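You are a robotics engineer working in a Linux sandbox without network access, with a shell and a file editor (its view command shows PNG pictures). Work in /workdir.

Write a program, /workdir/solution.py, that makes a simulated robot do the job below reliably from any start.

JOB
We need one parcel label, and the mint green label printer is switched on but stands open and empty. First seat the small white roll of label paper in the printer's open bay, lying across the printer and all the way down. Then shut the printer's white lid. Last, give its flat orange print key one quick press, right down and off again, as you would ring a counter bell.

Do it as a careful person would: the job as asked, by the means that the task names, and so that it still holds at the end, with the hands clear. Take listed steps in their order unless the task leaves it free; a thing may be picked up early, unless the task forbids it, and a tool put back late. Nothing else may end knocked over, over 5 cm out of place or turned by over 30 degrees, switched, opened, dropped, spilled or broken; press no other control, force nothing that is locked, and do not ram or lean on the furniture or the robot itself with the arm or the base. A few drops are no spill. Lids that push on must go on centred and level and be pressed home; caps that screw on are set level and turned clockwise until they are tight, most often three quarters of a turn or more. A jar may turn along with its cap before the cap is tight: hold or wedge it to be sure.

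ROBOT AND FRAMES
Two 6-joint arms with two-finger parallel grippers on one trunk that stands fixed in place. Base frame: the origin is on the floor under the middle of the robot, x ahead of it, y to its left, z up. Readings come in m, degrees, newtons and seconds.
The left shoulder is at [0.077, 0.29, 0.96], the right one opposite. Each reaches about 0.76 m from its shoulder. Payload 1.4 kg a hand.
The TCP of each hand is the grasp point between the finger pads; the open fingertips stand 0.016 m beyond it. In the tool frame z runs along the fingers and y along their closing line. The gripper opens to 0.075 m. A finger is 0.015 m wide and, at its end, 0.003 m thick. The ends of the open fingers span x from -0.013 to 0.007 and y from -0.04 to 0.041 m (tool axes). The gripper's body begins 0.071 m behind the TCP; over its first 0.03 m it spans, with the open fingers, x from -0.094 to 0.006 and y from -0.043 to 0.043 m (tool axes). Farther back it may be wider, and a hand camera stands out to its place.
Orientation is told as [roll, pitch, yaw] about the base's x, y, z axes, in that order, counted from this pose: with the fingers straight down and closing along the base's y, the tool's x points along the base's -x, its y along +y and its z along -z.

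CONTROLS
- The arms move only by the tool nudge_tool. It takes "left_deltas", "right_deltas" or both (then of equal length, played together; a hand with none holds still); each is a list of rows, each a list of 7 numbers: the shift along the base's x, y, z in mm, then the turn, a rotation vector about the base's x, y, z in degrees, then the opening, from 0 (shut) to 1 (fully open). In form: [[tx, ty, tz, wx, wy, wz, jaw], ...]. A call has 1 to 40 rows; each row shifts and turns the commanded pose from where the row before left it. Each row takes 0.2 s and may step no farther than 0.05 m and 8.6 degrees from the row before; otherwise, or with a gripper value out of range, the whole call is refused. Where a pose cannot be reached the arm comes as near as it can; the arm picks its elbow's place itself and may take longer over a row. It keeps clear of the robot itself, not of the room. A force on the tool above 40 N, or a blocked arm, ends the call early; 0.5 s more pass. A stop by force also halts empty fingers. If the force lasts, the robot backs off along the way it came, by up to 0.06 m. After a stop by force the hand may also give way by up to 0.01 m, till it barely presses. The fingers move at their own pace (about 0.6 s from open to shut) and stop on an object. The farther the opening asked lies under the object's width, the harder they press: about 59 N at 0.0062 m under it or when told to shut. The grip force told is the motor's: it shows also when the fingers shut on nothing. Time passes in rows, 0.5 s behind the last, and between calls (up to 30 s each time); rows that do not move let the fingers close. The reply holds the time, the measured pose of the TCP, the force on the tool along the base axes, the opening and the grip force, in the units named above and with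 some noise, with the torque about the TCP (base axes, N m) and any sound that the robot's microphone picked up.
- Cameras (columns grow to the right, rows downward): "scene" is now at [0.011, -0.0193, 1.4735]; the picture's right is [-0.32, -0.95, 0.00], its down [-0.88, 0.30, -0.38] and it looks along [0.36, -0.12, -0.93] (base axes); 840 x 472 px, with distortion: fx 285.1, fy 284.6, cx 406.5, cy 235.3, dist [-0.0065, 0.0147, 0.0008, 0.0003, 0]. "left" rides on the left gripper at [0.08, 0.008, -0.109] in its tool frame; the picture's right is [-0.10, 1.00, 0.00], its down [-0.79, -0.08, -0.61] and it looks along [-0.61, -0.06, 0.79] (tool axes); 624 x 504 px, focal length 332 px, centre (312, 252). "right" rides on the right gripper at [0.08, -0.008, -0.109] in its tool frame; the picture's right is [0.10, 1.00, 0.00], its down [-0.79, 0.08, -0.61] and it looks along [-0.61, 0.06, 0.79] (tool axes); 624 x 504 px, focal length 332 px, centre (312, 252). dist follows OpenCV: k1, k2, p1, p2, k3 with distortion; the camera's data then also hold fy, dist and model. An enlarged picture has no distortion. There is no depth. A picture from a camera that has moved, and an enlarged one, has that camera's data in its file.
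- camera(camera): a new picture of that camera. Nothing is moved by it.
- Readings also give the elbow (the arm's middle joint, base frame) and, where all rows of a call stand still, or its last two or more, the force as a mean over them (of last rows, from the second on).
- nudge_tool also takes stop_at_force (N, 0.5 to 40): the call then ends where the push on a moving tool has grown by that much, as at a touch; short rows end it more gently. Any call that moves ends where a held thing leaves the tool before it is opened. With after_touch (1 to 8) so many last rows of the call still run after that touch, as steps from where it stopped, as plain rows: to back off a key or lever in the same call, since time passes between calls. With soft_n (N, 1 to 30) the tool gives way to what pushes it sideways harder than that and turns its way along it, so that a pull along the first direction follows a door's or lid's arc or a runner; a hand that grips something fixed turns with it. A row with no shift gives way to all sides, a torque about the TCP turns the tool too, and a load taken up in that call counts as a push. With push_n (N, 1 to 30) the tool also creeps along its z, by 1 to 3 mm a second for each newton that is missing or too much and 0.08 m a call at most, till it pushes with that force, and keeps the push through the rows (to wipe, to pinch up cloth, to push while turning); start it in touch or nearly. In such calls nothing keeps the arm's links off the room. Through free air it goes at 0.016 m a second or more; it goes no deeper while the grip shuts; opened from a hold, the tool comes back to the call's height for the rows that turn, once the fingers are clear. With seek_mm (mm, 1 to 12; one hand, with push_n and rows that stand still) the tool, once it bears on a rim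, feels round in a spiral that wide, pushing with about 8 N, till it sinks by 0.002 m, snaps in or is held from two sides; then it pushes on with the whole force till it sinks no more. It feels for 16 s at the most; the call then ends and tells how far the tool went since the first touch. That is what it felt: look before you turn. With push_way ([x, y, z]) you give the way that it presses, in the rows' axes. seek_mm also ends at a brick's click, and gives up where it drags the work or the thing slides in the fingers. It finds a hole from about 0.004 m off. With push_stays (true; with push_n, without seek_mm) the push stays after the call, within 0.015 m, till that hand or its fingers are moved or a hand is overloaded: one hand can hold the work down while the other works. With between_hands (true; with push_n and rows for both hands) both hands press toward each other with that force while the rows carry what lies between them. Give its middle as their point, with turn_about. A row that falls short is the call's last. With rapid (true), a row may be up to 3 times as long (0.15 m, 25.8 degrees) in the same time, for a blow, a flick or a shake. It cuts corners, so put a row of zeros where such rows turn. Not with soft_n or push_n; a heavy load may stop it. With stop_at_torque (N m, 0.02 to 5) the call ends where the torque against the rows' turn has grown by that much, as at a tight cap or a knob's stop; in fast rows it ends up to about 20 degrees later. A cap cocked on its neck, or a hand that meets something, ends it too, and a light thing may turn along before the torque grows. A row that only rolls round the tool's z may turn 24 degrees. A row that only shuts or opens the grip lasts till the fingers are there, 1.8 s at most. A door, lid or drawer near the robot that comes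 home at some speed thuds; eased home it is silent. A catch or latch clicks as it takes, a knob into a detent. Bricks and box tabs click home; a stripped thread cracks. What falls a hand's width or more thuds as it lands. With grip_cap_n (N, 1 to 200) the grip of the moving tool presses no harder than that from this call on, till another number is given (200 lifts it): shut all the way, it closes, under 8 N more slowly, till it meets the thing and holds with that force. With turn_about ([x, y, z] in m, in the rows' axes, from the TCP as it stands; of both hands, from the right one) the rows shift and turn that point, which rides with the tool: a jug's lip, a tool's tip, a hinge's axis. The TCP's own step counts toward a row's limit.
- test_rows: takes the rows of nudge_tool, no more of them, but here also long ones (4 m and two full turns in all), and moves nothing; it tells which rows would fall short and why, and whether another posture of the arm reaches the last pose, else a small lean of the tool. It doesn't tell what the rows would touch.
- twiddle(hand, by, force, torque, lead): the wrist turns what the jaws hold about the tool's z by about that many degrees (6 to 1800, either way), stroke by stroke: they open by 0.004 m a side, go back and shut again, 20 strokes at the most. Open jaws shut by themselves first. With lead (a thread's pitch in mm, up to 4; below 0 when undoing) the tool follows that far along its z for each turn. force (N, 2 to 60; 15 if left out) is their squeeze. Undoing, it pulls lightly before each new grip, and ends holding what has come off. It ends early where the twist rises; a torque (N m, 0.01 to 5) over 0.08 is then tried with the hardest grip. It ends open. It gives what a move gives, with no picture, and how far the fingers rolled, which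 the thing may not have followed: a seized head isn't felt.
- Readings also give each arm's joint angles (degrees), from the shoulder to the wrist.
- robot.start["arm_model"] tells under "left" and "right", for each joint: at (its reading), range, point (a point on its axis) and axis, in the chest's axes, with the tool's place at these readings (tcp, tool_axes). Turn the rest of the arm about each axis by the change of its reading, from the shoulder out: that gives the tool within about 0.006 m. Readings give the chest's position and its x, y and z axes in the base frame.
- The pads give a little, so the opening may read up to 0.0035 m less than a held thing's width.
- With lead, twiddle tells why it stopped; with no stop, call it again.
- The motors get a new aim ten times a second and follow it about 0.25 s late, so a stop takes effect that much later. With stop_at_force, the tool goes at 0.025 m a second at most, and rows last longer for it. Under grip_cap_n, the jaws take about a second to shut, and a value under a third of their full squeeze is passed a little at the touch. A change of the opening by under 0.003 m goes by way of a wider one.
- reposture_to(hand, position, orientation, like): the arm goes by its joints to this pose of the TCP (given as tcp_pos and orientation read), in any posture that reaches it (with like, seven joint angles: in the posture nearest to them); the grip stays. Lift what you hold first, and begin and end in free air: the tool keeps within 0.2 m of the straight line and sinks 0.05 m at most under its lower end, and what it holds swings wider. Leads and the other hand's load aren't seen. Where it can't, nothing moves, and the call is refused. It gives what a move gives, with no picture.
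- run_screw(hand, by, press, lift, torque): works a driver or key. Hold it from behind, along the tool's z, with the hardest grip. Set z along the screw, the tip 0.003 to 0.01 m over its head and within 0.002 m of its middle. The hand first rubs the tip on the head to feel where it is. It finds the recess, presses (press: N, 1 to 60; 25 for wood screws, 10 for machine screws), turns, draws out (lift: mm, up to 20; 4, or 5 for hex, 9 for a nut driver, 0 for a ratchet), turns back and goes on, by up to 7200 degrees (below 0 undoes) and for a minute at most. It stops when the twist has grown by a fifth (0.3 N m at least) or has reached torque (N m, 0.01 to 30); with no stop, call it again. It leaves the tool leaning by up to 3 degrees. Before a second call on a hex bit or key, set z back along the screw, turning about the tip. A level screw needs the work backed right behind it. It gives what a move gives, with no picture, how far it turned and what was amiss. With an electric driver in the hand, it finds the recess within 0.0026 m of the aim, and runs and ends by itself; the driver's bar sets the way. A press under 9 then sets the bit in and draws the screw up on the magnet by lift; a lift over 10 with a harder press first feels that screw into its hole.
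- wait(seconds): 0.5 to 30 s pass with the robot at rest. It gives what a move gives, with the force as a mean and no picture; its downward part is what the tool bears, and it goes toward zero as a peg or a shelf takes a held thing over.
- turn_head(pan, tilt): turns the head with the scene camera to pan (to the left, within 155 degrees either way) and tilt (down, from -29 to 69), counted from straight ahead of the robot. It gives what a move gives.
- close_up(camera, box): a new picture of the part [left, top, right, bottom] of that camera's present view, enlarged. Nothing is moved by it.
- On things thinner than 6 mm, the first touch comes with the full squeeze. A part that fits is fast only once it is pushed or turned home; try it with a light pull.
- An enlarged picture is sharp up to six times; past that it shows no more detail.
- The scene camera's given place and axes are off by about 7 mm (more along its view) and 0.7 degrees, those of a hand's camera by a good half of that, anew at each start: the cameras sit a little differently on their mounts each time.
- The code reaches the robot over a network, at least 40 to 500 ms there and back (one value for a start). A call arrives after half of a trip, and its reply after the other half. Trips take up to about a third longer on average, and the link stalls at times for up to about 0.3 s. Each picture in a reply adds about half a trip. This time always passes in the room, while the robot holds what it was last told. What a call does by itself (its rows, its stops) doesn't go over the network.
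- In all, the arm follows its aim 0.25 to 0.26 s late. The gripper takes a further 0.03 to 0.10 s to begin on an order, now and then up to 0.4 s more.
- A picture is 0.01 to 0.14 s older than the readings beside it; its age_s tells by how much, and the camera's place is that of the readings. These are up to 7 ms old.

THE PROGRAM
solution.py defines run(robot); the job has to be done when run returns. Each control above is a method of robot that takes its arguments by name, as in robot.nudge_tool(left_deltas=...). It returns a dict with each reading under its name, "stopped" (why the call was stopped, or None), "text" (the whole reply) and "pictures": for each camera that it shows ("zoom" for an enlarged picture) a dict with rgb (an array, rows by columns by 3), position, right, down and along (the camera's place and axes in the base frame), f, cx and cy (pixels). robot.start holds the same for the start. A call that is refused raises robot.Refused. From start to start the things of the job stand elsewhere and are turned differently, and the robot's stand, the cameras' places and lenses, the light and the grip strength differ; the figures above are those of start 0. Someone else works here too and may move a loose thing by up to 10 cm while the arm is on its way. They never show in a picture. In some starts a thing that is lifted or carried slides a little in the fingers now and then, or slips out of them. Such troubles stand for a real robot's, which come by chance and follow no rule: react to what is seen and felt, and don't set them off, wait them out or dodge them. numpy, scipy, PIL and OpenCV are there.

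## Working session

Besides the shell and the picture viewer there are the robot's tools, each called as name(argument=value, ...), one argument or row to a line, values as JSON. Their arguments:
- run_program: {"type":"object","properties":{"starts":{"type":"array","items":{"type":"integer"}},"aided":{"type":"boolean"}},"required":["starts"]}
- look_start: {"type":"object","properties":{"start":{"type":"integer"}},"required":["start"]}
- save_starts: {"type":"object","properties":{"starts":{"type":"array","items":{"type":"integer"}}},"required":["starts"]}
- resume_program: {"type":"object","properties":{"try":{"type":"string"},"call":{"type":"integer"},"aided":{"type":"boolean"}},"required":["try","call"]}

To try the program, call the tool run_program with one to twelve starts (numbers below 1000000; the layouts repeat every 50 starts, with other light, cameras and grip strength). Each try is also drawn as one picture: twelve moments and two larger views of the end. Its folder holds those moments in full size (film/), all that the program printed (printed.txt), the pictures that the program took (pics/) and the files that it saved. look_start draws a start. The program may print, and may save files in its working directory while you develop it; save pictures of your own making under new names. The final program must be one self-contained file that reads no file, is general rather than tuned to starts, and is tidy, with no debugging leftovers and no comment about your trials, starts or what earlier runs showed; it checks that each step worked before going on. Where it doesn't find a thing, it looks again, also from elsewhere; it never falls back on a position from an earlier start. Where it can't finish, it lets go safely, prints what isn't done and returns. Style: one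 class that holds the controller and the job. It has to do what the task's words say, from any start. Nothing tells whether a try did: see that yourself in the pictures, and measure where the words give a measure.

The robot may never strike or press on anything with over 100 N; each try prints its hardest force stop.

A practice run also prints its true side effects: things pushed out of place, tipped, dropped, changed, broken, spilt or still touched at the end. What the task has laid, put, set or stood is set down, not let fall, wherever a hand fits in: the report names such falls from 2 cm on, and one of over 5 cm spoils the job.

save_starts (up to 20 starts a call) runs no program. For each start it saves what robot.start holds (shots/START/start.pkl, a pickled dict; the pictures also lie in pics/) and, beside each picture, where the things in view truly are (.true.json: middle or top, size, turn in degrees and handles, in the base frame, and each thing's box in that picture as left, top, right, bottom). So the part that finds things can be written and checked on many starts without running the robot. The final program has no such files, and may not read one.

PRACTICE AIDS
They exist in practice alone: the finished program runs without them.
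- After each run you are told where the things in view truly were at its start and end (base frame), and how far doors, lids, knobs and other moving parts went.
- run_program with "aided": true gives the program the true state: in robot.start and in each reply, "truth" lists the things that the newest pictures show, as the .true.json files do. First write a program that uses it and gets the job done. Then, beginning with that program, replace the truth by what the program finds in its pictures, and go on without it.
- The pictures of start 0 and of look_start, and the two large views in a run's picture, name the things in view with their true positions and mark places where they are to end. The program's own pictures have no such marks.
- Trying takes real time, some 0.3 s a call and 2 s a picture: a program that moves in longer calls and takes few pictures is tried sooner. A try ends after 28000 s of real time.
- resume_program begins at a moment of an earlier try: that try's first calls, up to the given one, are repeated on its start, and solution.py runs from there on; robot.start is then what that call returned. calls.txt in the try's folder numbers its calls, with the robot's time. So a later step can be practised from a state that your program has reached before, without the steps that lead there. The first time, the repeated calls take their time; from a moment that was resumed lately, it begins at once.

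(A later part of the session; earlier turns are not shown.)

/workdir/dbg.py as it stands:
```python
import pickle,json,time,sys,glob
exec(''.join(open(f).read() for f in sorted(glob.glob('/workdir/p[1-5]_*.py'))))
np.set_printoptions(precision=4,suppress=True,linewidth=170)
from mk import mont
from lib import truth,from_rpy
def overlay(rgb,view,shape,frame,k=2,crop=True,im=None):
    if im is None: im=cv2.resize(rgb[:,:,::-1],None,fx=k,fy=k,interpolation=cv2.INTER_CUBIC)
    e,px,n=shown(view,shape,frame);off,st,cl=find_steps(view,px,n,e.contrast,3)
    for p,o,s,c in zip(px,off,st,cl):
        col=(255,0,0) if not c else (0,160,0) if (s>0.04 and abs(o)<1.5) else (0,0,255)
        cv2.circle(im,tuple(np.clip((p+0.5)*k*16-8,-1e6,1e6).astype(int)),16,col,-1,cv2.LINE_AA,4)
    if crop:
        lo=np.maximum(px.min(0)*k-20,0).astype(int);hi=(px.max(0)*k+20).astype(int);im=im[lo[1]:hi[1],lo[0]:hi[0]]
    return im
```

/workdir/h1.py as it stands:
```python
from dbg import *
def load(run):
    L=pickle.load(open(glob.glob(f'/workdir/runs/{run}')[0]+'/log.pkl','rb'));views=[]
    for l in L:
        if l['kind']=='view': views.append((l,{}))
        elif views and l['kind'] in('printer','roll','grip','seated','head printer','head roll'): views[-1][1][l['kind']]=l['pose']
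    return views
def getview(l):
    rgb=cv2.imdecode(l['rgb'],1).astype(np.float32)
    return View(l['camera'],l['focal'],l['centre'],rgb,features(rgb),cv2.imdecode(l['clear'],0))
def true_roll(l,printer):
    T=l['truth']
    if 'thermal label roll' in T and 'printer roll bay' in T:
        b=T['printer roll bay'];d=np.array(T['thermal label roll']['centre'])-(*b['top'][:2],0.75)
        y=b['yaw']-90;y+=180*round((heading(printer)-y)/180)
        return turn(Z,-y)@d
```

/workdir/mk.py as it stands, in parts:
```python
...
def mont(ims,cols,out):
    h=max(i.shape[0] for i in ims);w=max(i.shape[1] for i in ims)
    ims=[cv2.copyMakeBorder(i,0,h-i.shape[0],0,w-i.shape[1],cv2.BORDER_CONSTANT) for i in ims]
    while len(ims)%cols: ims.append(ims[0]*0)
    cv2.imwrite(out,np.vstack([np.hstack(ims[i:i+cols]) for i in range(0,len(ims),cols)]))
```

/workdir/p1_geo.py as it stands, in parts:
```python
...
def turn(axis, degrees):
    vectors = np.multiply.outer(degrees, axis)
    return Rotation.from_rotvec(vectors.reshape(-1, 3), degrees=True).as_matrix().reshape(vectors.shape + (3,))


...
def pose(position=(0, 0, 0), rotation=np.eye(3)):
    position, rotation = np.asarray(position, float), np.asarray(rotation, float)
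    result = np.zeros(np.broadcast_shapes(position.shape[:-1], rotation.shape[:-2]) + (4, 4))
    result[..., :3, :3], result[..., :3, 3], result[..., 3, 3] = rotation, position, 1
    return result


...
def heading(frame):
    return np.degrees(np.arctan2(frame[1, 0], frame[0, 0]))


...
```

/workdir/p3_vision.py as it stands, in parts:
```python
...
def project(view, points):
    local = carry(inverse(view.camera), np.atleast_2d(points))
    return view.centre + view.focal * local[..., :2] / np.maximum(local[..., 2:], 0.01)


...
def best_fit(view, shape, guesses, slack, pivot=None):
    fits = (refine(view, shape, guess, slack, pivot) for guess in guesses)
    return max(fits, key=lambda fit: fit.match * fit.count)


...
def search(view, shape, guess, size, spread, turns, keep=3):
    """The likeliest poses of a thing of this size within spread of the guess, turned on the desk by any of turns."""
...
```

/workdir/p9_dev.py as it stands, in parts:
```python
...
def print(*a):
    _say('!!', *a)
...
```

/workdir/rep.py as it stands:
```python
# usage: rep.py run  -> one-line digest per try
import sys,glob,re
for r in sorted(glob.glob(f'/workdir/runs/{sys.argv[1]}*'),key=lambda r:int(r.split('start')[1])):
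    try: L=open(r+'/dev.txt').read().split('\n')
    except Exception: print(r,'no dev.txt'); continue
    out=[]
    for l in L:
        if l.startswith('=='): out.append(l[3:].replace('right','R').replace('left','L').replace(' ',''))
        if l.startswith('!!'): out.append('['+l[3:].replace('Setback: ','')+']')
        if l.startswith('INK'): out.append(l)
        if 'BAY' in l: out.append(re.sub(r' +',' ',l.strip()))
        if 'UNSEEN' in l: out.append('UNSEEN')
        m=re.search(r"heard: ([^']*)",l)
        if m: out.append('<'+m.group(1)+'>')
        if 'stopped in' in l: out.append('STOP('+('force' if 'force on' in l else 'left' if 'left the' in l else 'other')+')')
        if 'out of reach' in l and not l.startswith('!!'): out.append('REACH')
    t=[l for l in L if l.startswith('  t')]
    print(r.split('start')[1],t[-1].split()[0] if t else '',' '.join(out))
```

run_program(
  starts=[102,103,105,108,109,111,113,115,116,117,118,120],
)

```text
start 102: the program ran to its end; ended at 151 s after 82 calls; force stops 0; side effects: none; picture: runs/039_start102/film.png
truly, at the start (base frame, m): thermal label roll middle [0.566, -0.119, 0.766], turned 143.0 degrees; printer roll bay top [0.53, 0.044, 0.762], turned 107.0 degrees; printer roll lid middle [0.48, 0.028, 0.846], turned to 105.0 degrees (shut 0.0, open 105.0); print key middle [0.596, 0.093, 0.813], slid to -0.0 (shut 0.0, open 0.002); printer power switch middle [0.593, 0.05, 0.813], slid to 0.012 (shut 0.0, open 0.012); label printer middle [0.586, 0.061, 0.779], turned 107.0 degrees
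truly, at the end (base frame, m): printer roll bay top [0.53, 0.044, 0.762], turned 107.0 degrees; printer roll lid middle [0.529, 0.043, 0.802], turned to -0.0 degrees (shut 0.0, open 105.0); print key middle [0.596, 0.093, 0.814], slid to -0.0 (shut 0.0, open 0.002)
truly, parts that move: printer roll lid turns from 0 (shut) to 105 (open) degrees: 105 at the start, -0 to 105 on the way, -0 at the end; print key slides from 0 (shut) to 2 (open) mm: -0 at the start, -0 to 0.2 on the way, -0 at the end; printer power switch slides from 0 (shut) to 12 (open) mm: 12 at the start, 12 to 12 on the way, 12 at the end

start 103: the program ran to its end; ended at 213 s after 105 calls; force stops 0; side effects: none; picture: runs/039_start103/film.png
truly, at the start (base frame, m): thermal label roll middle [0.598, -0.131, 0.766], turned 146.0 degrees; printer roll bay top [0.53, 0.095, 0.762], turned 26.0 degrees; printer roll lid middle [0.507, 0.143, 0.846], turned to 105.0 degrees (shut 0.0, open 105.0); print key middle [0.589, 0.038, 0.813], slid to -0.0 (shut 0.0, open 0.002); printer power switch middle [0.546, 0.034, 0.813], slid to 0.012 (shut 0.0, open 0.012); label printer middle [0.555, 0.042, 0.779], turned 26.0 degrees
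truly, at the end (base frame, m): printer roll bay top [0.53, 0.095, 0.762], turned 26.0 degrees; printer roll lid middle [0.53, 0.096, 0.802], turned to -0.0 degrees (shut 0.0, open 105.0); print key middle [0.589, 0.038, 0.814], slid to -0.0 (shut 0.0, open 0.002)
truly, parts that move: printer roll lid turns from 0 (shut) to 105 (open) degrees: 105 at the start, -0 to 105 on the way, -0 at the end; print key slides from 0 (shut) to 2 (open) mm: -0 at the start, -0 to -0 on the way, -0 at the end; printer power switch slides from 0 (shut) to 12 (open) mm: 12 at the start, 12 to 12 on the way, 12 at the end

start 105: the program ran to its end; ended at 123 s after 61 calls; force stops 0; side effects: none; picture: runs/039_start105/film.png
truly, at the start (base frame, m): thermal label roll middle [0.548, -0.271, 0.766], turned 86.0 degrees; printer roll bay top [0.615, -0.003, 0.762], turned 6.0 degrees; printer roll lid middle [0.61, 0.049, 0.846], turned to 105.0 degrees (shut 0.0, open 105.0); print key middle [0.65, -0.077, 0.813], slid to -0.0 (shut 0.0, open 0.002); printer power switch middle [0.609, -0.066, 0.813], slid to 0.012 (shut 0.0, open 0.012); label printer middle [0.621, -0.061, 0.779], turned 6.0 degrees
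truly, at the end (base frame, m): thermal label roll middle [0.616, -0.003, 0.778], turned 5.0 degrees; printer roll bay top [0.615, -0.003, 0.762], turned 6.0 degrees; printer roll lid middle [0.614, -0.001, 0.802], turned to -0.0 degrees (shut 0.0, open 105.0); print key middle [0.65, -0.077, 0.814], slid to -0.0 (shut 0.0, open 0.002)
truly, parts that move: printer roll lid turns from 0 (shut) to 105 (open) degrees: 105 at the start, -0 to 105 on the way, -0 at the end; print key slides from 0 (shut) to 2 (open) mm: -0 at the start, -0 to -0 on the way, -0 at the end; printer power switch slides from 0 (shut) to 12 (open) mm: 12 at the start, 12 to 12 on the way, 12 at the end; wax warmer switch slides from 0 (shut) to 12 (open) mm: 0 at the start, 0 to 0 on the way, 0 at the end

start 108: the program ran to its end; ended at 113 s after 59 calls; force stops 0; side effects: none; picture: runs/039_start108/film.png
truly, at the start (base frame, m): thermal label roll middle [0.358, -0.039, 0.766], turned -33.0 degrees; printer roll bay top [0.459, 0.142, 0.762], turned -141.0 degrees; printer roll lid middle [0.492, 0.101, 0.846], turned to 105.0 degrees (shut 0.0, open 105.0); print key middle [0.389, 0.185, 0.813], slid to -0.0 (shut 0.0, open 0.002); printer power switch middle [0.43, 0.198, 0.813], slid to 0.012 (shut 0.0, open 0.012); label printer middle [0.422, 0.188, 0.779], turned -141.0 degrees; index card middle [0.64, 0.39, 0.751], turned -87.0 degrees
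truly, at the end (base frame, m): thermal label roll middle [0.458, 0.142, 0.778], turned 39.0 degrees; printer roll bay top [0.459, 0.142, 0.762], turned -141.0 degrees; printer roll lid middle [0.46, 0.141, 0.802], turned to -0.0 degrees (shut 0.0, open 105.0); print key middle [0.389, 0.185, 0.814], slid to -0.0 (shut 0.0, open 0.002); printer power switch middle [0.43, 0.198, 0.813], slid to 0.012 (shut 0.0, open 0.012); label printer middle [0.423, 0.188, 0.779], turned -141.0 degrees
truly, parts that move: printer roll lid turns from 0 (shut) to 105 (open) degrees: 105 at the start, -0 to 105 on the way, -0 at the end; print key slides from 0 (shut) to 2 (open) mm: -0 at the start, -0 to -0 on the way, -0 at the end; printer power switch slides from 0 (shut) to 12 (open) mm: 12 at the start, 12 to 12 on the way, 12 at the end

start 109: the program ran to its end; ended at 132 s after 68 calls; force stops 0; side effects: none; picture: runs/039_start109/film.png
truly, at the start (base frame, m): thermal label roll middle [0.486, -0.279, 0.766], turned 141.0 degrees; printer roll lid middle [0.721, 0.023, 0.846], turned to 105.0 degrees (shut 0.0, open 105.0); print key middle [0.598, -0.028, 0.813], slid to -0.0 (shut 0.0, open 0.002); printer power switch middle [0.605, 0.014, 0.813], slid to 0.012 (shut 0.0, open 0.012); label printer middle [0.611, 0.003, 0.779], turned -80.0 degrees
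truly, at the end (base frame, m): thermal label roll middle [0.668, 0.01, 0.778], turned 100.0 degrees; printer roll lid middle [0.67, 0.014, 0.802], turned to -0.0 degrees (shut 0.0, open 105.0); print key middle [0.598, -0.028, 0.814], slid to -0.0 (shut 0.0, open 0.002)
truly, parts that move: printer roll lid turns from 0 (shut) to 105 (open) degrees: 105 at the start, -0 to 105 on the way, -0 at the end; print key slides from 0 (shut) to 2 (open) mm: -0 at the start, -0 to -0 on the way, -0 at the end; printer power switch slides from 0 (shut) to 12 (open) mm: 12 at the start, 12 to 12 on the way, 12 at the end

start 111: the program ran to its end; ended at 255 s after 128 calls; force stops 0; side effects: none; picture: runs/039_start111/film.png
truly, at the start (base frame, m): thermal label roll middle [0.577, -0.201, 0.766], turned -107.0 degrees; printer roll bay top [0.582, 0.078, 0.762], turned 9.0 degrees; printer roll lid middle [0.574, 0.131, 0.846], turned to 105.0 degrees (shut 0.0, open 105.0); print key middle [0.622, 0.007, 0.813], slid to -0.0 (shut 0.0, open 0.002); printer power switch middle [0.58, 0.015, 0.813], slid to 0.012 (shut 0.0, open 0.012); label printer middle [0.591, 0.021, 0.779], turned 9.0 degrees
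truly, at the end (base frame, m): thermal label roll middle [0.583, 0.08, 0.778], turned -171.0 degrees; printer roll bay top [0.582, 0.079, 0.762], turned 9.0 degrees; printer roll lid middle [0.582, 0.08, 0.802], turned to -0.0 degrees (shut 0.0, open 105.0); print key middle [0.622, 0.007, 0.814], slid to -0.0 (shut 0.0, open 0.002)
truly, parts that move: printer roll lid turns from 0 (shut) to 105 (open) degrees: 105 at the start, -0 to 105 on the way, -0 at the end; print key slides from 0 (shut) to 2 (open) mm: -0 at the start, -0 to -0 on the way, -0 at the end; printer power switch slides from 0 (shut) to 12 (open) mm: 12 at the start, 12 to 12 on the way, 12 at the end; wax warmer switch slides from 0 (shut) to 12 (open) mm: 0 at the start, 0 to 0 on the way, 0 at the end

start 113: the program ran to its end; ended at 198 s after 94 calls; force stops 0; side effects: none; picture: runs/039_start113/film.png
truly, at the start (base frame, m): thermal label roll middle [0.601, -0.145, 0.766], turned 99.0 degrees; printer roll bay top [0.624, 0.032, 0.762], turned -145.0 degrees; printer roll lid middle [0.655, -0.012, 0.846], turned to 105.0 degrees (shut 0.0, open 105.0); print key middle [0.557, 0.079, 0.813], slid to -0.0 (shut 0.0, open 0.002); printer power switch middle [0.599, 0.089, 0.813], slid to 0.012 (shut 0.0, open 0.012); label printer middle [0.591, 0.08, 0.779], turned -145.0 degrees
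truly, at the end (base frame, m): printer roll bay top [0.625, 0.032, 0.762], turned -145.0 degrees; printer roll lid middle [0.626, 0.03, 0.802], turned to -0.0 degrees (shut 0.0, open 105.0); print key middle [0.558, 0.078, 0.814], slid to -0.0 (shut 0.0, open 0.002)
truly, parts that move: printer roll lid turns from 0 (shut) to 105 (open) degrees: 105 at the start, -0 to 105 on the way, -0 at the end; print key slides from 0 (shut) to 2 (open) mm: -0 at the start, -0 to -0 on the way, -0 at the end; printer power switch slides from 0 (shut) to 12 (open) mm: 12 at the start, 12 to 12 on the way, 12 at the end; wax warmer switch slides from 0 (shut) to 12 (open) mm: 0 at the start, 0 to 0 on the way, 0 at the end

start 115: the program ran to its end; ended at 145 s after 80 calls; force stops 0; side effects: none; picture: runs/039_start115/film.png
truly, at the start (base frame, m): thermal label roll middle [0.498, -0.255, 0.766], turned -46.0 degrees; printer roll bay top [0.481, 0.153, 0.762], turned 141.0 degrees; printer roll lid middle [0.448, 0.112, 0.846], turned to 105.0 degrees (shut 0.0, open 105.0); print key middle [0.508, 0.23, 0.813], slid to -0.0 (shut 0.0, open 0.002); printer power switch middle [0.529, 0.194, 0.813], slid to 0.012 (shut 0.0, open 0.012); label printer middle [0.518, 0.198, 0.779], turned 141.0 degrees
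truly, at the end (base frame, m): printer roll bay top [0.481, 0.153, 0.762], turned 141.0 degrees; printer roll lid middle [0.48, 0.152, 0.802], turned to -0.0 degrees (shut 0.0, open 105.0); print key middle [0.508, 0.23, 0.814], slid to -0.0 (shut 0.0, open 0.002); printer power switch middle [0.529, 0.194, 0.813], slid to 0.012 (shut 0.0, open 0.012); label printer middle [0.518, 0.198, 0.779], turned 141.0 degrees
truly, parts that move: printer roll lid turns from 0 (shut) to 105 (open) degrees: 105 at the start, -0 to 105 on the way, -0 at the end; print key slides from 0 (shut) to 2 (open) mm: -0 at the start, -0 to -0 on the way, -0 at the end; printer power switch slides from 0 (shut) to 12 (open) mm: 12 at the start, 12 to 12 on the way, 12 at the end

start 116: the program ran to its end; ended at 116 s after 58 calls; force stops 0; side effects: none; picture: runs/039_start116/film.png
truly, at the start (base frame, m): thermal label roll middle [0.563, -0.182, 0.766], turned -177.0 degrees; printer roll bay top [0.5, -0.047, 0.762], turned -173.0 degrees; printer roll lid middle [0.507, -0.099, 0.846], turned to 105.0 degrees (shut 0.0, open 105.0); print key middle [0.462, 0.026, 0.813], slid to -0.0 (shut 0.0, open 0.002); printer power switch middle [0.504, 0.016, 0.813], slid to 0.012 (shut 0.0, open 0.012); label printer middle [0.493, 0.011, 0.779], turned -173.0 degrees
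truly, at the end (base frame, m): printer roll bay top [0.5, -0.046, 0.762], turned -172.0 degrees; printer roll lid middle [0.5, -0.047, 0.802], turned to -0.0 degrees (shut 0.0, open 105.0); print key middle [0.462, 0.026, 0.814], slid to -0.0 (shut 0.0, open 0.002)
truly, parts that move: printer roll lid turns from 0 (shut) to 105 (open) degrees: 105 at the start, -0 to 105 on the way, -0 at the end; print key slides from 0 (shut) to 2 (open) mm: -0 at the start, -0 to -0 on the way, -0 at the end; printer power switch slides from 0 (shut) to 12 (open) mm: 12 at the start, 12 to 12 on the way, 12 at the end

start 117: the program ran to its end; ended at 130 s after 63 calls; force stops 0; side effects: none; picture: runs/039_start117/film.png
truly, at the start (base frame, m): thermal label roll middle [0.502, -0.056, 0.766], turned -98.0 degrees; printer roll bay top [0.499, 0.189, 0.762], turned 19.0 degrees; printer roll lid middle [0.481, 0.239, 0.846], turned to 105.0 degrees (shut 0.0, open 105.0); print key middle [0.55, 0.126, 0.813], slid to -0.0 (shut 0.0, open 0.002); printer power switch middle [0.508, 0.127, 0.813], slid to 0.012 (shut 0.0, open 0.012); label printer middle [0.518, 0.134, 0.779], turned 19.0 degrees
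truly, at the end (base frame, m): printer roll bay top [0.499, 0.189, 0.762], turned 19.0 degrees; printer roll lid middle [0.498, 0.19, 0.802], turned to -0.0 degrees (shut 0.0, open 105.0); print key middle [0.55, 0.126, 0.814], slid to -0.0 (shut 0.0, open 0.002); printer power switch middle [0.508, 0.127, 0.813], slid to 0.012 (shut 0.0, open 0.012)
truly, parts that move: printer roll lid turns from 0 (shut) to 105 (open) degrees: 105 at the start, -0 to 105 on the way, -0 at the end; print key slides from 0 (shut) to 2 (open) mm: -0 at the start, -0 to -0 on the way, -0 at the end; printer power switch slides from 0 (shut) to 12 (open) mm: 12 at the start, 12 to 12 on the way, 12 at the end

start 118: the program ran to its end; ended at 207 s after 94 calls; force stops 0; side effects: none; picture: runs/039_start118/film.png
truly, at the start (base frame, m): thermal label roll middle [0.509, -0.171, 0.766], turned 83.0 degrees; printer roll bay top [0.478, 0.083, 0.762], turned -35.0 degrees; printer roll lid middle [0.509, 0.127, 0.846], turned to 105.0 degrees (shut 0.0, open 105.0); print key middle [0.457, 0.004, 0.813], slid to -0.0 (shut 0.0, open 0.002); printer power switch middle [0.433, 0.039, 0.813], slid to 0.012 (shut 0.0, open 0.012); label printer middle [0.445, 0.035, 0.779], turned -35.0 degrees
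truly, at the end (base frame, m): thermal label roll middle [0.479, 0.082, 0.778], turned -33.0 degrees; printer roll bay top [0.478, 0.083, 0.762], turned -35.0 degrees; printer roll lid middle [0.479, 0.084, 0.802], turned to -0.0 degrees (shut 0.0, open 105.0); print key middle [0.457, 0.004, 0.814], slid to -0.0 (shut 0.0, open 0.002)
truly, parts that move: printer roll lid turns from 0 (shut) to 105 (open) degrees: 105 at the start, -0 to 105 on the way, -0 at the end; print key slides from 0 (shut) to 2 (open) mm: -0 at the start, -0 to -0 on the way, -0 at the end; printer power switch slides from 0 (shut) to 12 (open) mm: 12 at the start, 12 to 12 on the way, 12 at the end

start 120: the program ran to its end; ended at 149 s after 80 calls; force stops 0; side effects: none; picture: runs/039_start120/film.png
truly, at the start (base frame, m): thermal label roll middle [0.444, -0.221, 0.766], turned 125.0 degrees; printer roll bay top [0.492, 0.144, 0.762], turned -60.0 degrees; printer roll lid middle [0.538, 0.17, 0.846], turned to 105.0 degrees (shut 0.0, open 105.0); print key middle [0.439, 0.081, 0.813], slid to -0.0 (shut 0.0, open 0.002); printer power switch middle [0.432, 0.123, 0.813], slid to 0.012 (shut 0.0, open 0.012); label printer middle [0.441, 0.115, 0.779], turned -60.0 degrees; index card middle [0.64, 0.34, 0.751], turned -87.0 degrees
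truly, at the end (base frame, m): thermal label roll middle [0.49, 0.146, 0.778], turned -60.0 degrees; printer roll bay top [0.492, 0.144, 0.762], turned -60.0 degrees; printer roll lid middle [0.493, 0.145, 0.802], turned to -0.0 degrees (shut 0.0, open 105.0); print key middle [0.439, 0.081, 0.814], slid to -0.0 (shut 0.0, open 0.002); printer power switch middle [0.432, 0.123, 0.813], slid to 0.012 (shut 0.0, open 0.012); label printer middle [0.441, 0.115, 0.779], turned -60.0 degrees
truly, parts that move: printer roll lid turns from 0 (shut) to 105 (open) degrees: 105 at the start, -0 to 105 on the way, -0 at the end; print key slides from 0 (shut) to 2 (open) mm: -0 at the start, -0 to -0 on the way, -0 at the end; printer power switch slides from 0 (shut) to 12 (open) mm: 12 at the start, 12 to 12 on the way, 12 at the end
```

```bash
cd /workdir; python3 rep.py 039 | cut -c1-600; sed -n '/== tap_key/,$p' runs/039_start102/dev.txt | cut -c1-200
```

```text
102 t151.2 pickRends lay_downL30 pickL30 seatL BAY [ 0. -2.5 28.2] [-0.6 -0.1] True shut_lid <click> tap_key <click> INK True
103 t213.2 pickR40 [the roll is not where it was.] pickR40 [the roll is not where it was.] pickR10 lay_downL30 pickL30 seatL BAY [ 0.5 1.1 27.7] [ 0.9 -0.1] True shut_lid <click> tap_key <click> INK None peer_at INK True
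105 t122.4 pickR40 seatR BAY [ 0.3 1.4 27.7] [0.3 0.6] True shut_lid <click> tap_key <click> INK None peer_at INK True
108 t113.0 pickL5 seatL BAY [ 0.3 0.7 28.1] [0.3 0.6] True shut_lid <click> tap_key <click> INK True
109 t131.9 pickRends seatR UNSEEN UNSEEN BAY [ 1.1 3.1 27.9] [1. 0.] True shut_lid <click> tap_key <click> INK True
111 t255.4 pickR15 [the roll is not where it was.] pickR10 [the roll is not where it was.] pickR20 [the roll is not where it was.] pickRends [the roll is not between the fingers.] pickR15 [the roll is not where it was.] pickR25 lay_downL30 pickL30 seatL BAY [-1.3 1.1 27.8] [0.3 0.7] True shut_lid <click> tap_key <click, click> INK True
113 t197.4 pickR45 [the roll is not where it was.] pickRends lay_downR45 pickR45 seatR BAY [-2.1 -2.5 27.9] [ 0.4 -0. ] True shut_lid <click> tap_key <click> INK True
115 t144.7 pickR10 lay_downL0 pickL0 seatL BAY [-0.3 -0.3 29.2] [-0.1 -2.6] True shut_lid <click> tap_key <click> INK True
116 t116.3 pickR15 seatR BAY [ 0.6 -0.8 28. ] [ 0.4 -0.3] True shut_lid <click> tap_key <click> INK True
117 t129.5 pickLends seatL BAY [-0.2 0.2 28.9] [ 0.1 -0.1] True shut_lid <click> tap_key <click> INK None peer_at INK True
118 t206.5 pickR10 [the roll is not where it was.] pickR5 [the roll is not where it was.] pickR0 lay_downL10 pickLends seatL BAY [ 0.2 0.5 28.5] [-0.3 -1.3] True shut_lid <click> tap_key <click> INK True
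120 t148.9 pickR10 lay_downL0 pickL0 seatL BAY [ 0.1 -2.2 28.2] [-0.2 2.6] True shut_lid <click> tap_key <click> INK True
== tap_key
  t129.9 l n20 d [ 341 -352 -131] Fz -0.9 op 0.0748 e 61   miss [-0.6  4.5  5.8]
view 23 left 0.99 printer [533.8  31.7 755.6] y16.7 [ 2.  -3.2] tip [ 85.6  35.6 105.1]
  t133.3 l n1 d [0 0 0] Fz -0.5 op 0.0 e 60  
  t134.5 l n3 d [-3 -4  7] Fz -0.3 op 0.0 e 59   miss [1.5 1.6 1.7]
view 24 left 0.99 printer [533.4  30.  755.3] y16.8 [ 1.9 -3.1] tip [ 84.   33.3 111.6]
  t135.8 l n2 d [ -3  -4 -26] Fz 1.6 op 0.0 e 60   miss [ 0.3 -3.2 -2. ]
  t136.7 l n1 d [  2   5 -11] Fz 1.0 op 0.0 e 61   miss [-0.2  0.4 -1.6]
view 25 left 0.99 printer [533.1  33.  754.8] y16.9 [ 2.  -3.1] tip [80.6 28.2 80.1]
  t137.8 l n1 d [ 0  0 -3] Fz 1.0 op 0.0 e 61  
  t140.0 l n7 d [ 0  0 19] Fz -2.1 op 0.0 e 61  ['heard: click']
  t141.4 l n4 d [ 1  1 29] Fz -1.4 op 0.0 e 60   miss [ 0.2 -1.3 -1.9]
view 26 left 0.99 printer [534.9  32.6 756.6] y17.0 [ 2.1 -3.2] tip [ 79.8  30.5 105.9]
INK True
  t150.0 l n20 d [-340  353  114] Fz 1.5 op 0.0 e 100   miss [0.3 0.9 1. ]
  t151.2 l n1 d [0 0 0] Fz 0.6 op 0.0748 e 100  
```

```bash
cd /workdir; cat runs/039_start111/dev.txt | cut -c1-210 | grep -v "^  t.*miss" | head -90;  sed -n '/== tap_key/,$p' runs/039_start111/dev.txt | cut -c1-200
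```

```text
view 0 head 
view 1 zoom  <0.91/705> head printer [571.1  69.1 745.6] y-81.7 [0. 0.] lid 105.0
view 2 zoom  <0.97/78> head roll [ 564.8 -211.   764.5] y73.5 [-0.4  0. ]
== pick right 15
view 3 right 0.98 <0.42/47>
!! Setback: the roll is not where it was.
view 4 head 
view 5 zoom  <0.92/712> head printer [571.3  69.1 745.5] y-81.7 [0. 0.] lid 105.0
view 6 zoom  <0.97/78> head roll [ 564.8 -211.1  764.5] y73.5 [-0.4  0. ]
== pick right 10
view 7 right 0.99 <0.50/57>
!! Setback: the roll is not where it was.
view 8 head 
view 9 zoom  <0.93/715> head printer [571.3  69.1 745.5] y-81.7 [0. 0.] lid 105.0
view 10 zoom  <0.97/78> head roll [ 564.8 -211.   764.4] y73.5 [-0.4  0. ]
== pick right 20
view 11 right 0.99 <0.41/46>
!! Setback: the roll is not where it was.
view 12 head 
view 13 zoom  <0.92/710> head printer [571.3  69.1 745.5] y-81.7 [0. 0.] lid 105.0
view 14 zoom  <0.97/78> head roll [ 564.8 -211.1  764.4] y73.5 [-0.4  0. ]
== pick right ends
view 15 right 0.99 <0.96/75> roll [ 578.6 -202.7  765.3] y72.6 [-0.9 -0. ]
view 16 right 0.99 <0.99/75> roll [ 579.2 -201.2  764.3] y72.2 [-1.3 -0. ]
  t72.5 r n1 d [0 0 0] Fz 0.8 op 0.0515 e 49  
view 17 right 0.99
  t76.4 r n1 d [0 0 0] Fz -0.3 op 0.0479 e 42  
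!! Setback: the roll is not between the fingers.
  t84.5 r n1 d [0 0 0] Fz -0.3 op 0.0752 e 100  
view 18 head 
view 19 zoom  <0.92/709> head printer [571.2  69.1 745.6] y-81.7 [0. 0.] lid 105.0
view 20 zoom  <0.97/78> head roll [ 565.7 -208.2  764.4] y73.8 [-0.4  0. ]
== pick right 15
view 21 right 0.99 <0.44/50>
!! Setback: the roll is not where it was.
view 22 head 
view 23 zoom  <0.92/712> head printer [571.3  69.1 745.5] y-81.7 [0. 0.] lid 105.0
view 24 zoom  <0.97/78> head roll [ 565.7 -208.2  764.3] y73.8 [-0.4  0. ]
== pick right 25
view 25 right 0.99 <0.85/96> roll [ 577.3 -197.5  761.4] y72.2 [-0.7 -0. ]
view 26 right 0.99 <0.86/96> roll [ 577.3 -195.4  761.8] y72.2 [-0.1  0. ]
  t122.2 r n1 d [0 0 0] Fz 0.7 op 0.0311 e 57  
view 27 right 0.99 grip [-2.3  0.   5.8] y0.5 [-25.7   0.2]
    ROLL [274.3 -44.6  55.2] [51.2  1.9] 
== lay_down left 30
view 28 right 0.99 grip [-2.3 -0.   5. ] y0.6 [-24.8   0.2]
    ROLL [ 122.3 -141.3   47.7] [-8.2 -1.2] 
  t134.3 r n1 d [0 0 0] Fz 1.0 op 0.0379 e 95  
  t142.0 r n1 d [0 0 0] Fz 0.2 op 0.075 e 99  
view 29 head 
view 30 zoom  <0.92/708> head printer [571.2  69.1 745.5] y-81.7 [0. 0.] lid 105.0
view 31 zoom  <0.97/111> head roll [449.7 -68.8 763. ] y1.2 [-0.1  0. ]
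== pick left 30
view 32 left 0.72 <0.99/111> roll [465.6 -48.6 758.6] y1.2 [-1.2  0.1]
view 33 left 0.72 <0.97/109> roll [466.9 -50.4 758.9] y1.3 [-1.7  0. ]
  t163.9 l n1 d [0 0 0] Fz 1.1 op 0.0307 e 70  
view 34 left 0.72 grip [-4.6 -0.2  6.9] y-0.3 [-30.5  -0.1]
    ROLL [  99.1 -123.    51.8] [-7.   2.5] 
== seat left
view 35 left 0.72 <0.81/532> printer [580.8  86.5 742.7] y-82.0 [-1.8 -2.4] grip [-4.2 -0.3  6.5] y-0.1 [-30.5  -0. ]
    ROLL [ 16.2 -33.4 122. ] [ 0.4 -2.1] 
view 36 left 0.72 printer [582.7  86.  744.1] y-81.6 [-1.7 -2.3] grip [-3.8 -0.2  6.2] y-0.2 [-30.6  -0.1]
    ROLL [-2.4 -1.7 80.2] [-0.1 -0.1] 
view 37 left 0.72 printer [583.7  84.9 744.8] y-81.8 [-1.7 -2.2] grip [-3.9 -0.2  6.3] y-0.2 [-30.5  -0.1]
    ROLL [-1.5 -0.5 53.9] [-0.   0.1] 
view 38 left 0.72 printer [584.1  84.5 744.1] y-81.8 [-1.7 -2.2] grip [-3.9 -0.2  6.3] y-0.2 [-30.5  -0.1]
    ROLL [-0.8  0.1 44.5] [-0.1  0.2] 
  t176.7 l n1 d [0 0 0] Fz 2.0 op 0.038 e 53  
view 39 left 0.72 printer [582.9  84.2 744.9] y-81.8 [-1.7 -2.2] tip [ 0.1  1.4 56.5] <0.90/66>
    BAY [-1.3  1.1 27.8] [0.3 0.7] True 
  t186.9 l n1 d [0 0 0] Fz 1.1 op 0.0749 e 99  
view 40 head 
view 41 zoom  <0.82/633> head printer [571.1  69.4 745.6] y-81.6 [0. 0.] lid 105.0
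== shut_lid
view 42 left 0.99 <0.82/433> printer [575.2  78.3 745.1] y-81.9 [-0.5 -3. ] tip [ -6.3 -37.6 159.1]
  t205.3 l n1 d [0 0 0] Fz 1.6 op 0.0 e 42  
  t219.7 l n1 d [0 0 0] Fz 1.2 op 0.0747 e 100  
view 43 head 
view 44 zoom  <0.86/393> head printer [569.7  69.4 747.2] y-81.7 [0. 0.] lid 0.0
== tap_key
view 45 right 0.99 <0.88/288> printer [586.2  80.  752. ] y-82.6 [-0.9  0.4] tip [ 87.9  -4.5 132.3]
  t236.3 r n1 d [0 0 0] Fz 0.6 op 0.0 e 60  
view 46 right 0.99 printer [586.2  79.9 752. ] y-82.8 [-0.6  0.3] tip [ 77.4  32.3 112.3]
view 47 right 0.99 printer [585.6  80.2 751.8] y-82.7 [-0.8  0.4] tip [79.1 30.1 81.2]
  t241.2 r n1 d [ 0  0 -4] Fz 1.7 op 0.0 e 53  
  t243.6 r n7 d [ 0  0 17] Fz -2.2 op 0.0 e 53  ['heard: click, click']
view 48 right 0.99 printer [585.7  80.9 752.9] y-82.7 [-0.9  0.4] tip [ 79.7  31.1 104.5]
INK True
  t255.4 r n1 d [0 0 0] Fz 1.0 op 0.0746 e 99  
== tap_key
  t231.8 r n21 d [ 336  427 -107] Fz -0.8 op 0.075 e 60   miss [-3.4 -0.1  1.9]
view 45 right 0.99 <0.88/288> printer [586.2  80.  752. ] y-82.6 [-0.9  0.4] tip [ 87.9  -4.5 132.3]
  t236.3 r n1 d [0 0 0] Fz 0.6 op 0.0 e 60  
  t237.7 r n4 d [ 32  14 -22] Fz 0.1 op 0.0 e 48   miss [1.  2.  3.9]
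view 46 right 0.99 printer [586.2  79.9 752. ] y-82.8 [-0.6  0.3] tip [ 77.4  32.3 112.3]
  t239.2 r n2 d [ -2  -2 -27] Fz 2.4 op 0.0 e 52   miss [-1.8 -0.5 -3.7]
  t240.0 r n1 d [  1   0 -10] Fz 1.9 op 0.0 e 53   miss [-1.3 -0.1  0.1]
view 47 right 0.99 printer [585.6  80.2 751.8] y-82.7 [-0.8  0.4] tip [79.1 30.1 81.2]
  t241.2 r n1 d [ 0  0 -4] Fz 1.7 op 0.0 e 53  
  t243.6 r n7 d [ 0  0 17] Fz -2.2 op 0.0 e 53  ['heard: click, click']
  t245.1 r n4 d [ 2  2 33] Fz -0.8 op 0.0 e 50   miss [ 0.4  0.1 -3.2]
view 48 right 0.99 printer [585.7  80.9 752.9] y-82.7 [-0.9  0.4] tip [ 79.7  31.1 104.5]
INK True
  t254.1 r n22 d [-369 -442  119] Fz 3.3 op 0.0 e 99   miss [ 1.5 -1.2  1.9]
  t255.4 r n1 d [0 0 0] Fz 1.0 op 0.0746 e 99  
```

```bash
cd /workdir; python3 lv.py 039_start111 3,7,11,17,21,25 1; for s in 103 118 113; do grep -B2 "not where" runs/039_start$s/dev.txt | grep view; grep "head roll" runs/039_start$s/dev.txt | cut -c1-100; done;  for s in 66 88 89; do grep -B2 "not where" runs/038_start$s/dev.txt | grep view; grep "head roll" runs/038_start$s/dev.txt | cut -c1-100; done
```

```text
view 4 right 0.88 <0.56/58>
view 8 right 0.88 <0.54/61>
view 2 zoom  <0.91/104> head roll [ 611.6 -145.9  785.6] y145.2 [-1.2 -0.1]
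view 7 zoom  <0.96/109> head roll [ 511.5 -144.6  785.5] y19.8 [ 1. -0.]
view 11 zoom  <0.96/109> head roll [ 511.5 -144.6  785.5] y19.8 [ 1. -0.]
view 18 zoom  <0.98/111> head roll [482.8 -68.4 784.5] y121.3 [-0.9  0. ]
view 3 right 0.95 <0.47/53>
view 7 right 0.97 <0.53/60>
view 2 zoom  <0.89/71> head roll [ 511.4 -177.   770.1] y82.8 [-0.2  0. ]
view 6 zoom  <0.91/73> head roll [ 511.5 -177.   770. ] y82.9 [-0.1 -0. ]
view 10 zoom  <0.91/73> head roll [ 511.5 -177.   770. ] y82.9 [-0.1 -0. ]
view 17 zoom  <0.91/73> head roll [ 412.4 -134.6  770.1] y59.8 [-0.1 -0. ]
view 4 right 0.87 <0.37/33>
view 2 zoom  <0.90/102> head roll [ 606.7 -157.2  755.3] y98.8 [-0.2  0. ]
view 7 zoom  <0.97/111> head roll [ 573.6 -117.   756.3] y110.3 [-0.2 -0. ]
view 14 zoom  <0.96/110> head roll [ 460.7 -309.9  756.2] y18.0 [ 0. -0.]
view 3 right 0.97 <0.12/13>
view 2 zoom  <0.89/102> head roll [ 564.6 -174.6  761.5] y3.2 [ 0.4 -0. ]
view 6 zoom  <0.96/110> head roll [ 480.2 -139.5  761.6] y173.7 [-0.3 -0. ]
view 13 zoom  <0.96/110> head roll [ 461.3 -278.1  762. ] y24.2 [ 0.2 -0. ]
view 4 left 0.93 <0.42/47>
view 2 zoom  <0.80/91> head roll [443.  -88.3 761.7] y61.9 [0.2 0. ]
view 7 zoom  <0.94/107> head roll [472.6 -24.4 762.1] y62.3 [0.2 0. ]
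view 4 left 0.95 <0.35/28>
view 2 zoom  <0.85/97> head roll [ 417.6 -126.   771.3] y91.4 [-0.7  0.1]
view 7 zoom  <0.95/108> head roll [ 443.2 -181.3  772. ] y94.8 [-0.6 -0. ]
view 14 zoom  <0.96/109> head roll [362.  -33.1 771.1] y42.8 [-0.2  0. ]
```

View /workdir/v/lv.png

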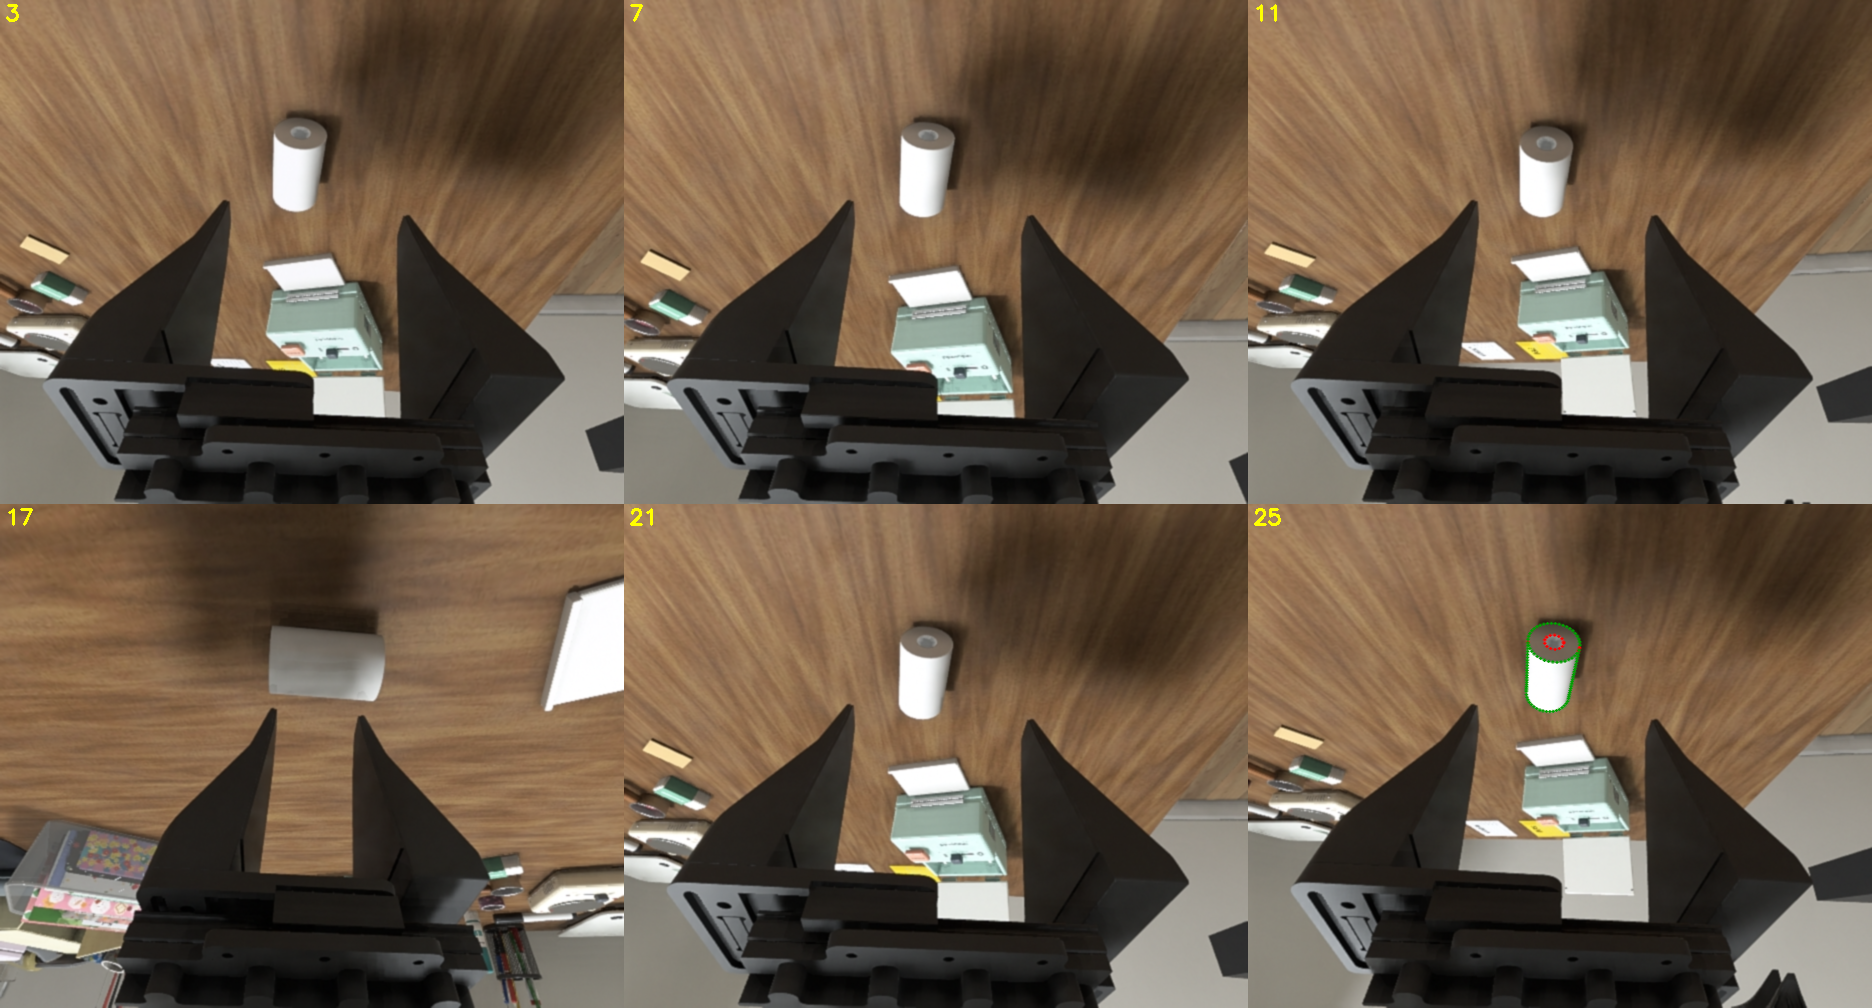

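```bash
cd /workdir; cat > m7.py <<'EOF'
# collect see_roll cases: (run, n, view, guess, logged result or None, true roll)
from h1 import *
import os
cases=[]
for r in sorted(glob.glob('/workdir/runs/0[2-9][0-9]_*')):
    if int(os.path.basename(r)[:3])<27 or not os.path.exists(r+'/log.pkl'): continue
    L=pickle.load(open(r+'/log.pkl','rb'));lines=open(r+'/dev.txt').read().split('\n')
    failed={int(lines[i-1].split()[1]) for i,x in enumerate(lines) if 'roll is not where it was' in x and lines[i-1].startswith('view')}
    n=-1;guess=None;l=None
    for e in L:
        if e['kind']=='view':
            l=e;n+=1
            if n in failed: cases.append((os.path.basename(r),n,l,guess,None))
        if e['kind']=='roll': cases.append((os.path.basename(r),n,l,guess,e['pose']))
        if e['kind'] in('roll','head roll'): guess=e['pose']
pickle.dump(cases,open('m7.pkl','wb'))
print(len(cases),sum(c[4] is None for c in cases))
ims=[]
for name,n,l,guess,res in cases:
    if res is not None: continue
    v=getview(l);g=pose(guess[:3,3],turn(Z,heading(guess)))
    gs=search(v,roll_on_desk,g,0.06,0.04,np.arange(-12,13,6))
    f=best_fit(v,roll_on_desk,gs,(0.02,0.02,0.01,0.01,4,8))
    im=overlay(v.rgb.astype(np.uint8),v,roll_on_desk,f.pose,1,False)
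    c=project(v,g[:3,3])[0].astype(int);cv2.circle(im,tuple(c),3,(255,0,255),-1)
    im=np.pad(im,((200,200),(200,200),(0,0)))[c[1]+80:c[1]+320,c[0]+80:c[0]+320].copy()
    cv2.putText(im,f'{name[4:]} {n} {f.match:.2f}',(3,14),0,0.45,(0,255,255),1);ims.append(im)
mont(ims,7,'/workdir/v/lv.png')
EOF
python3 m7.py
```

```text
403 34
```

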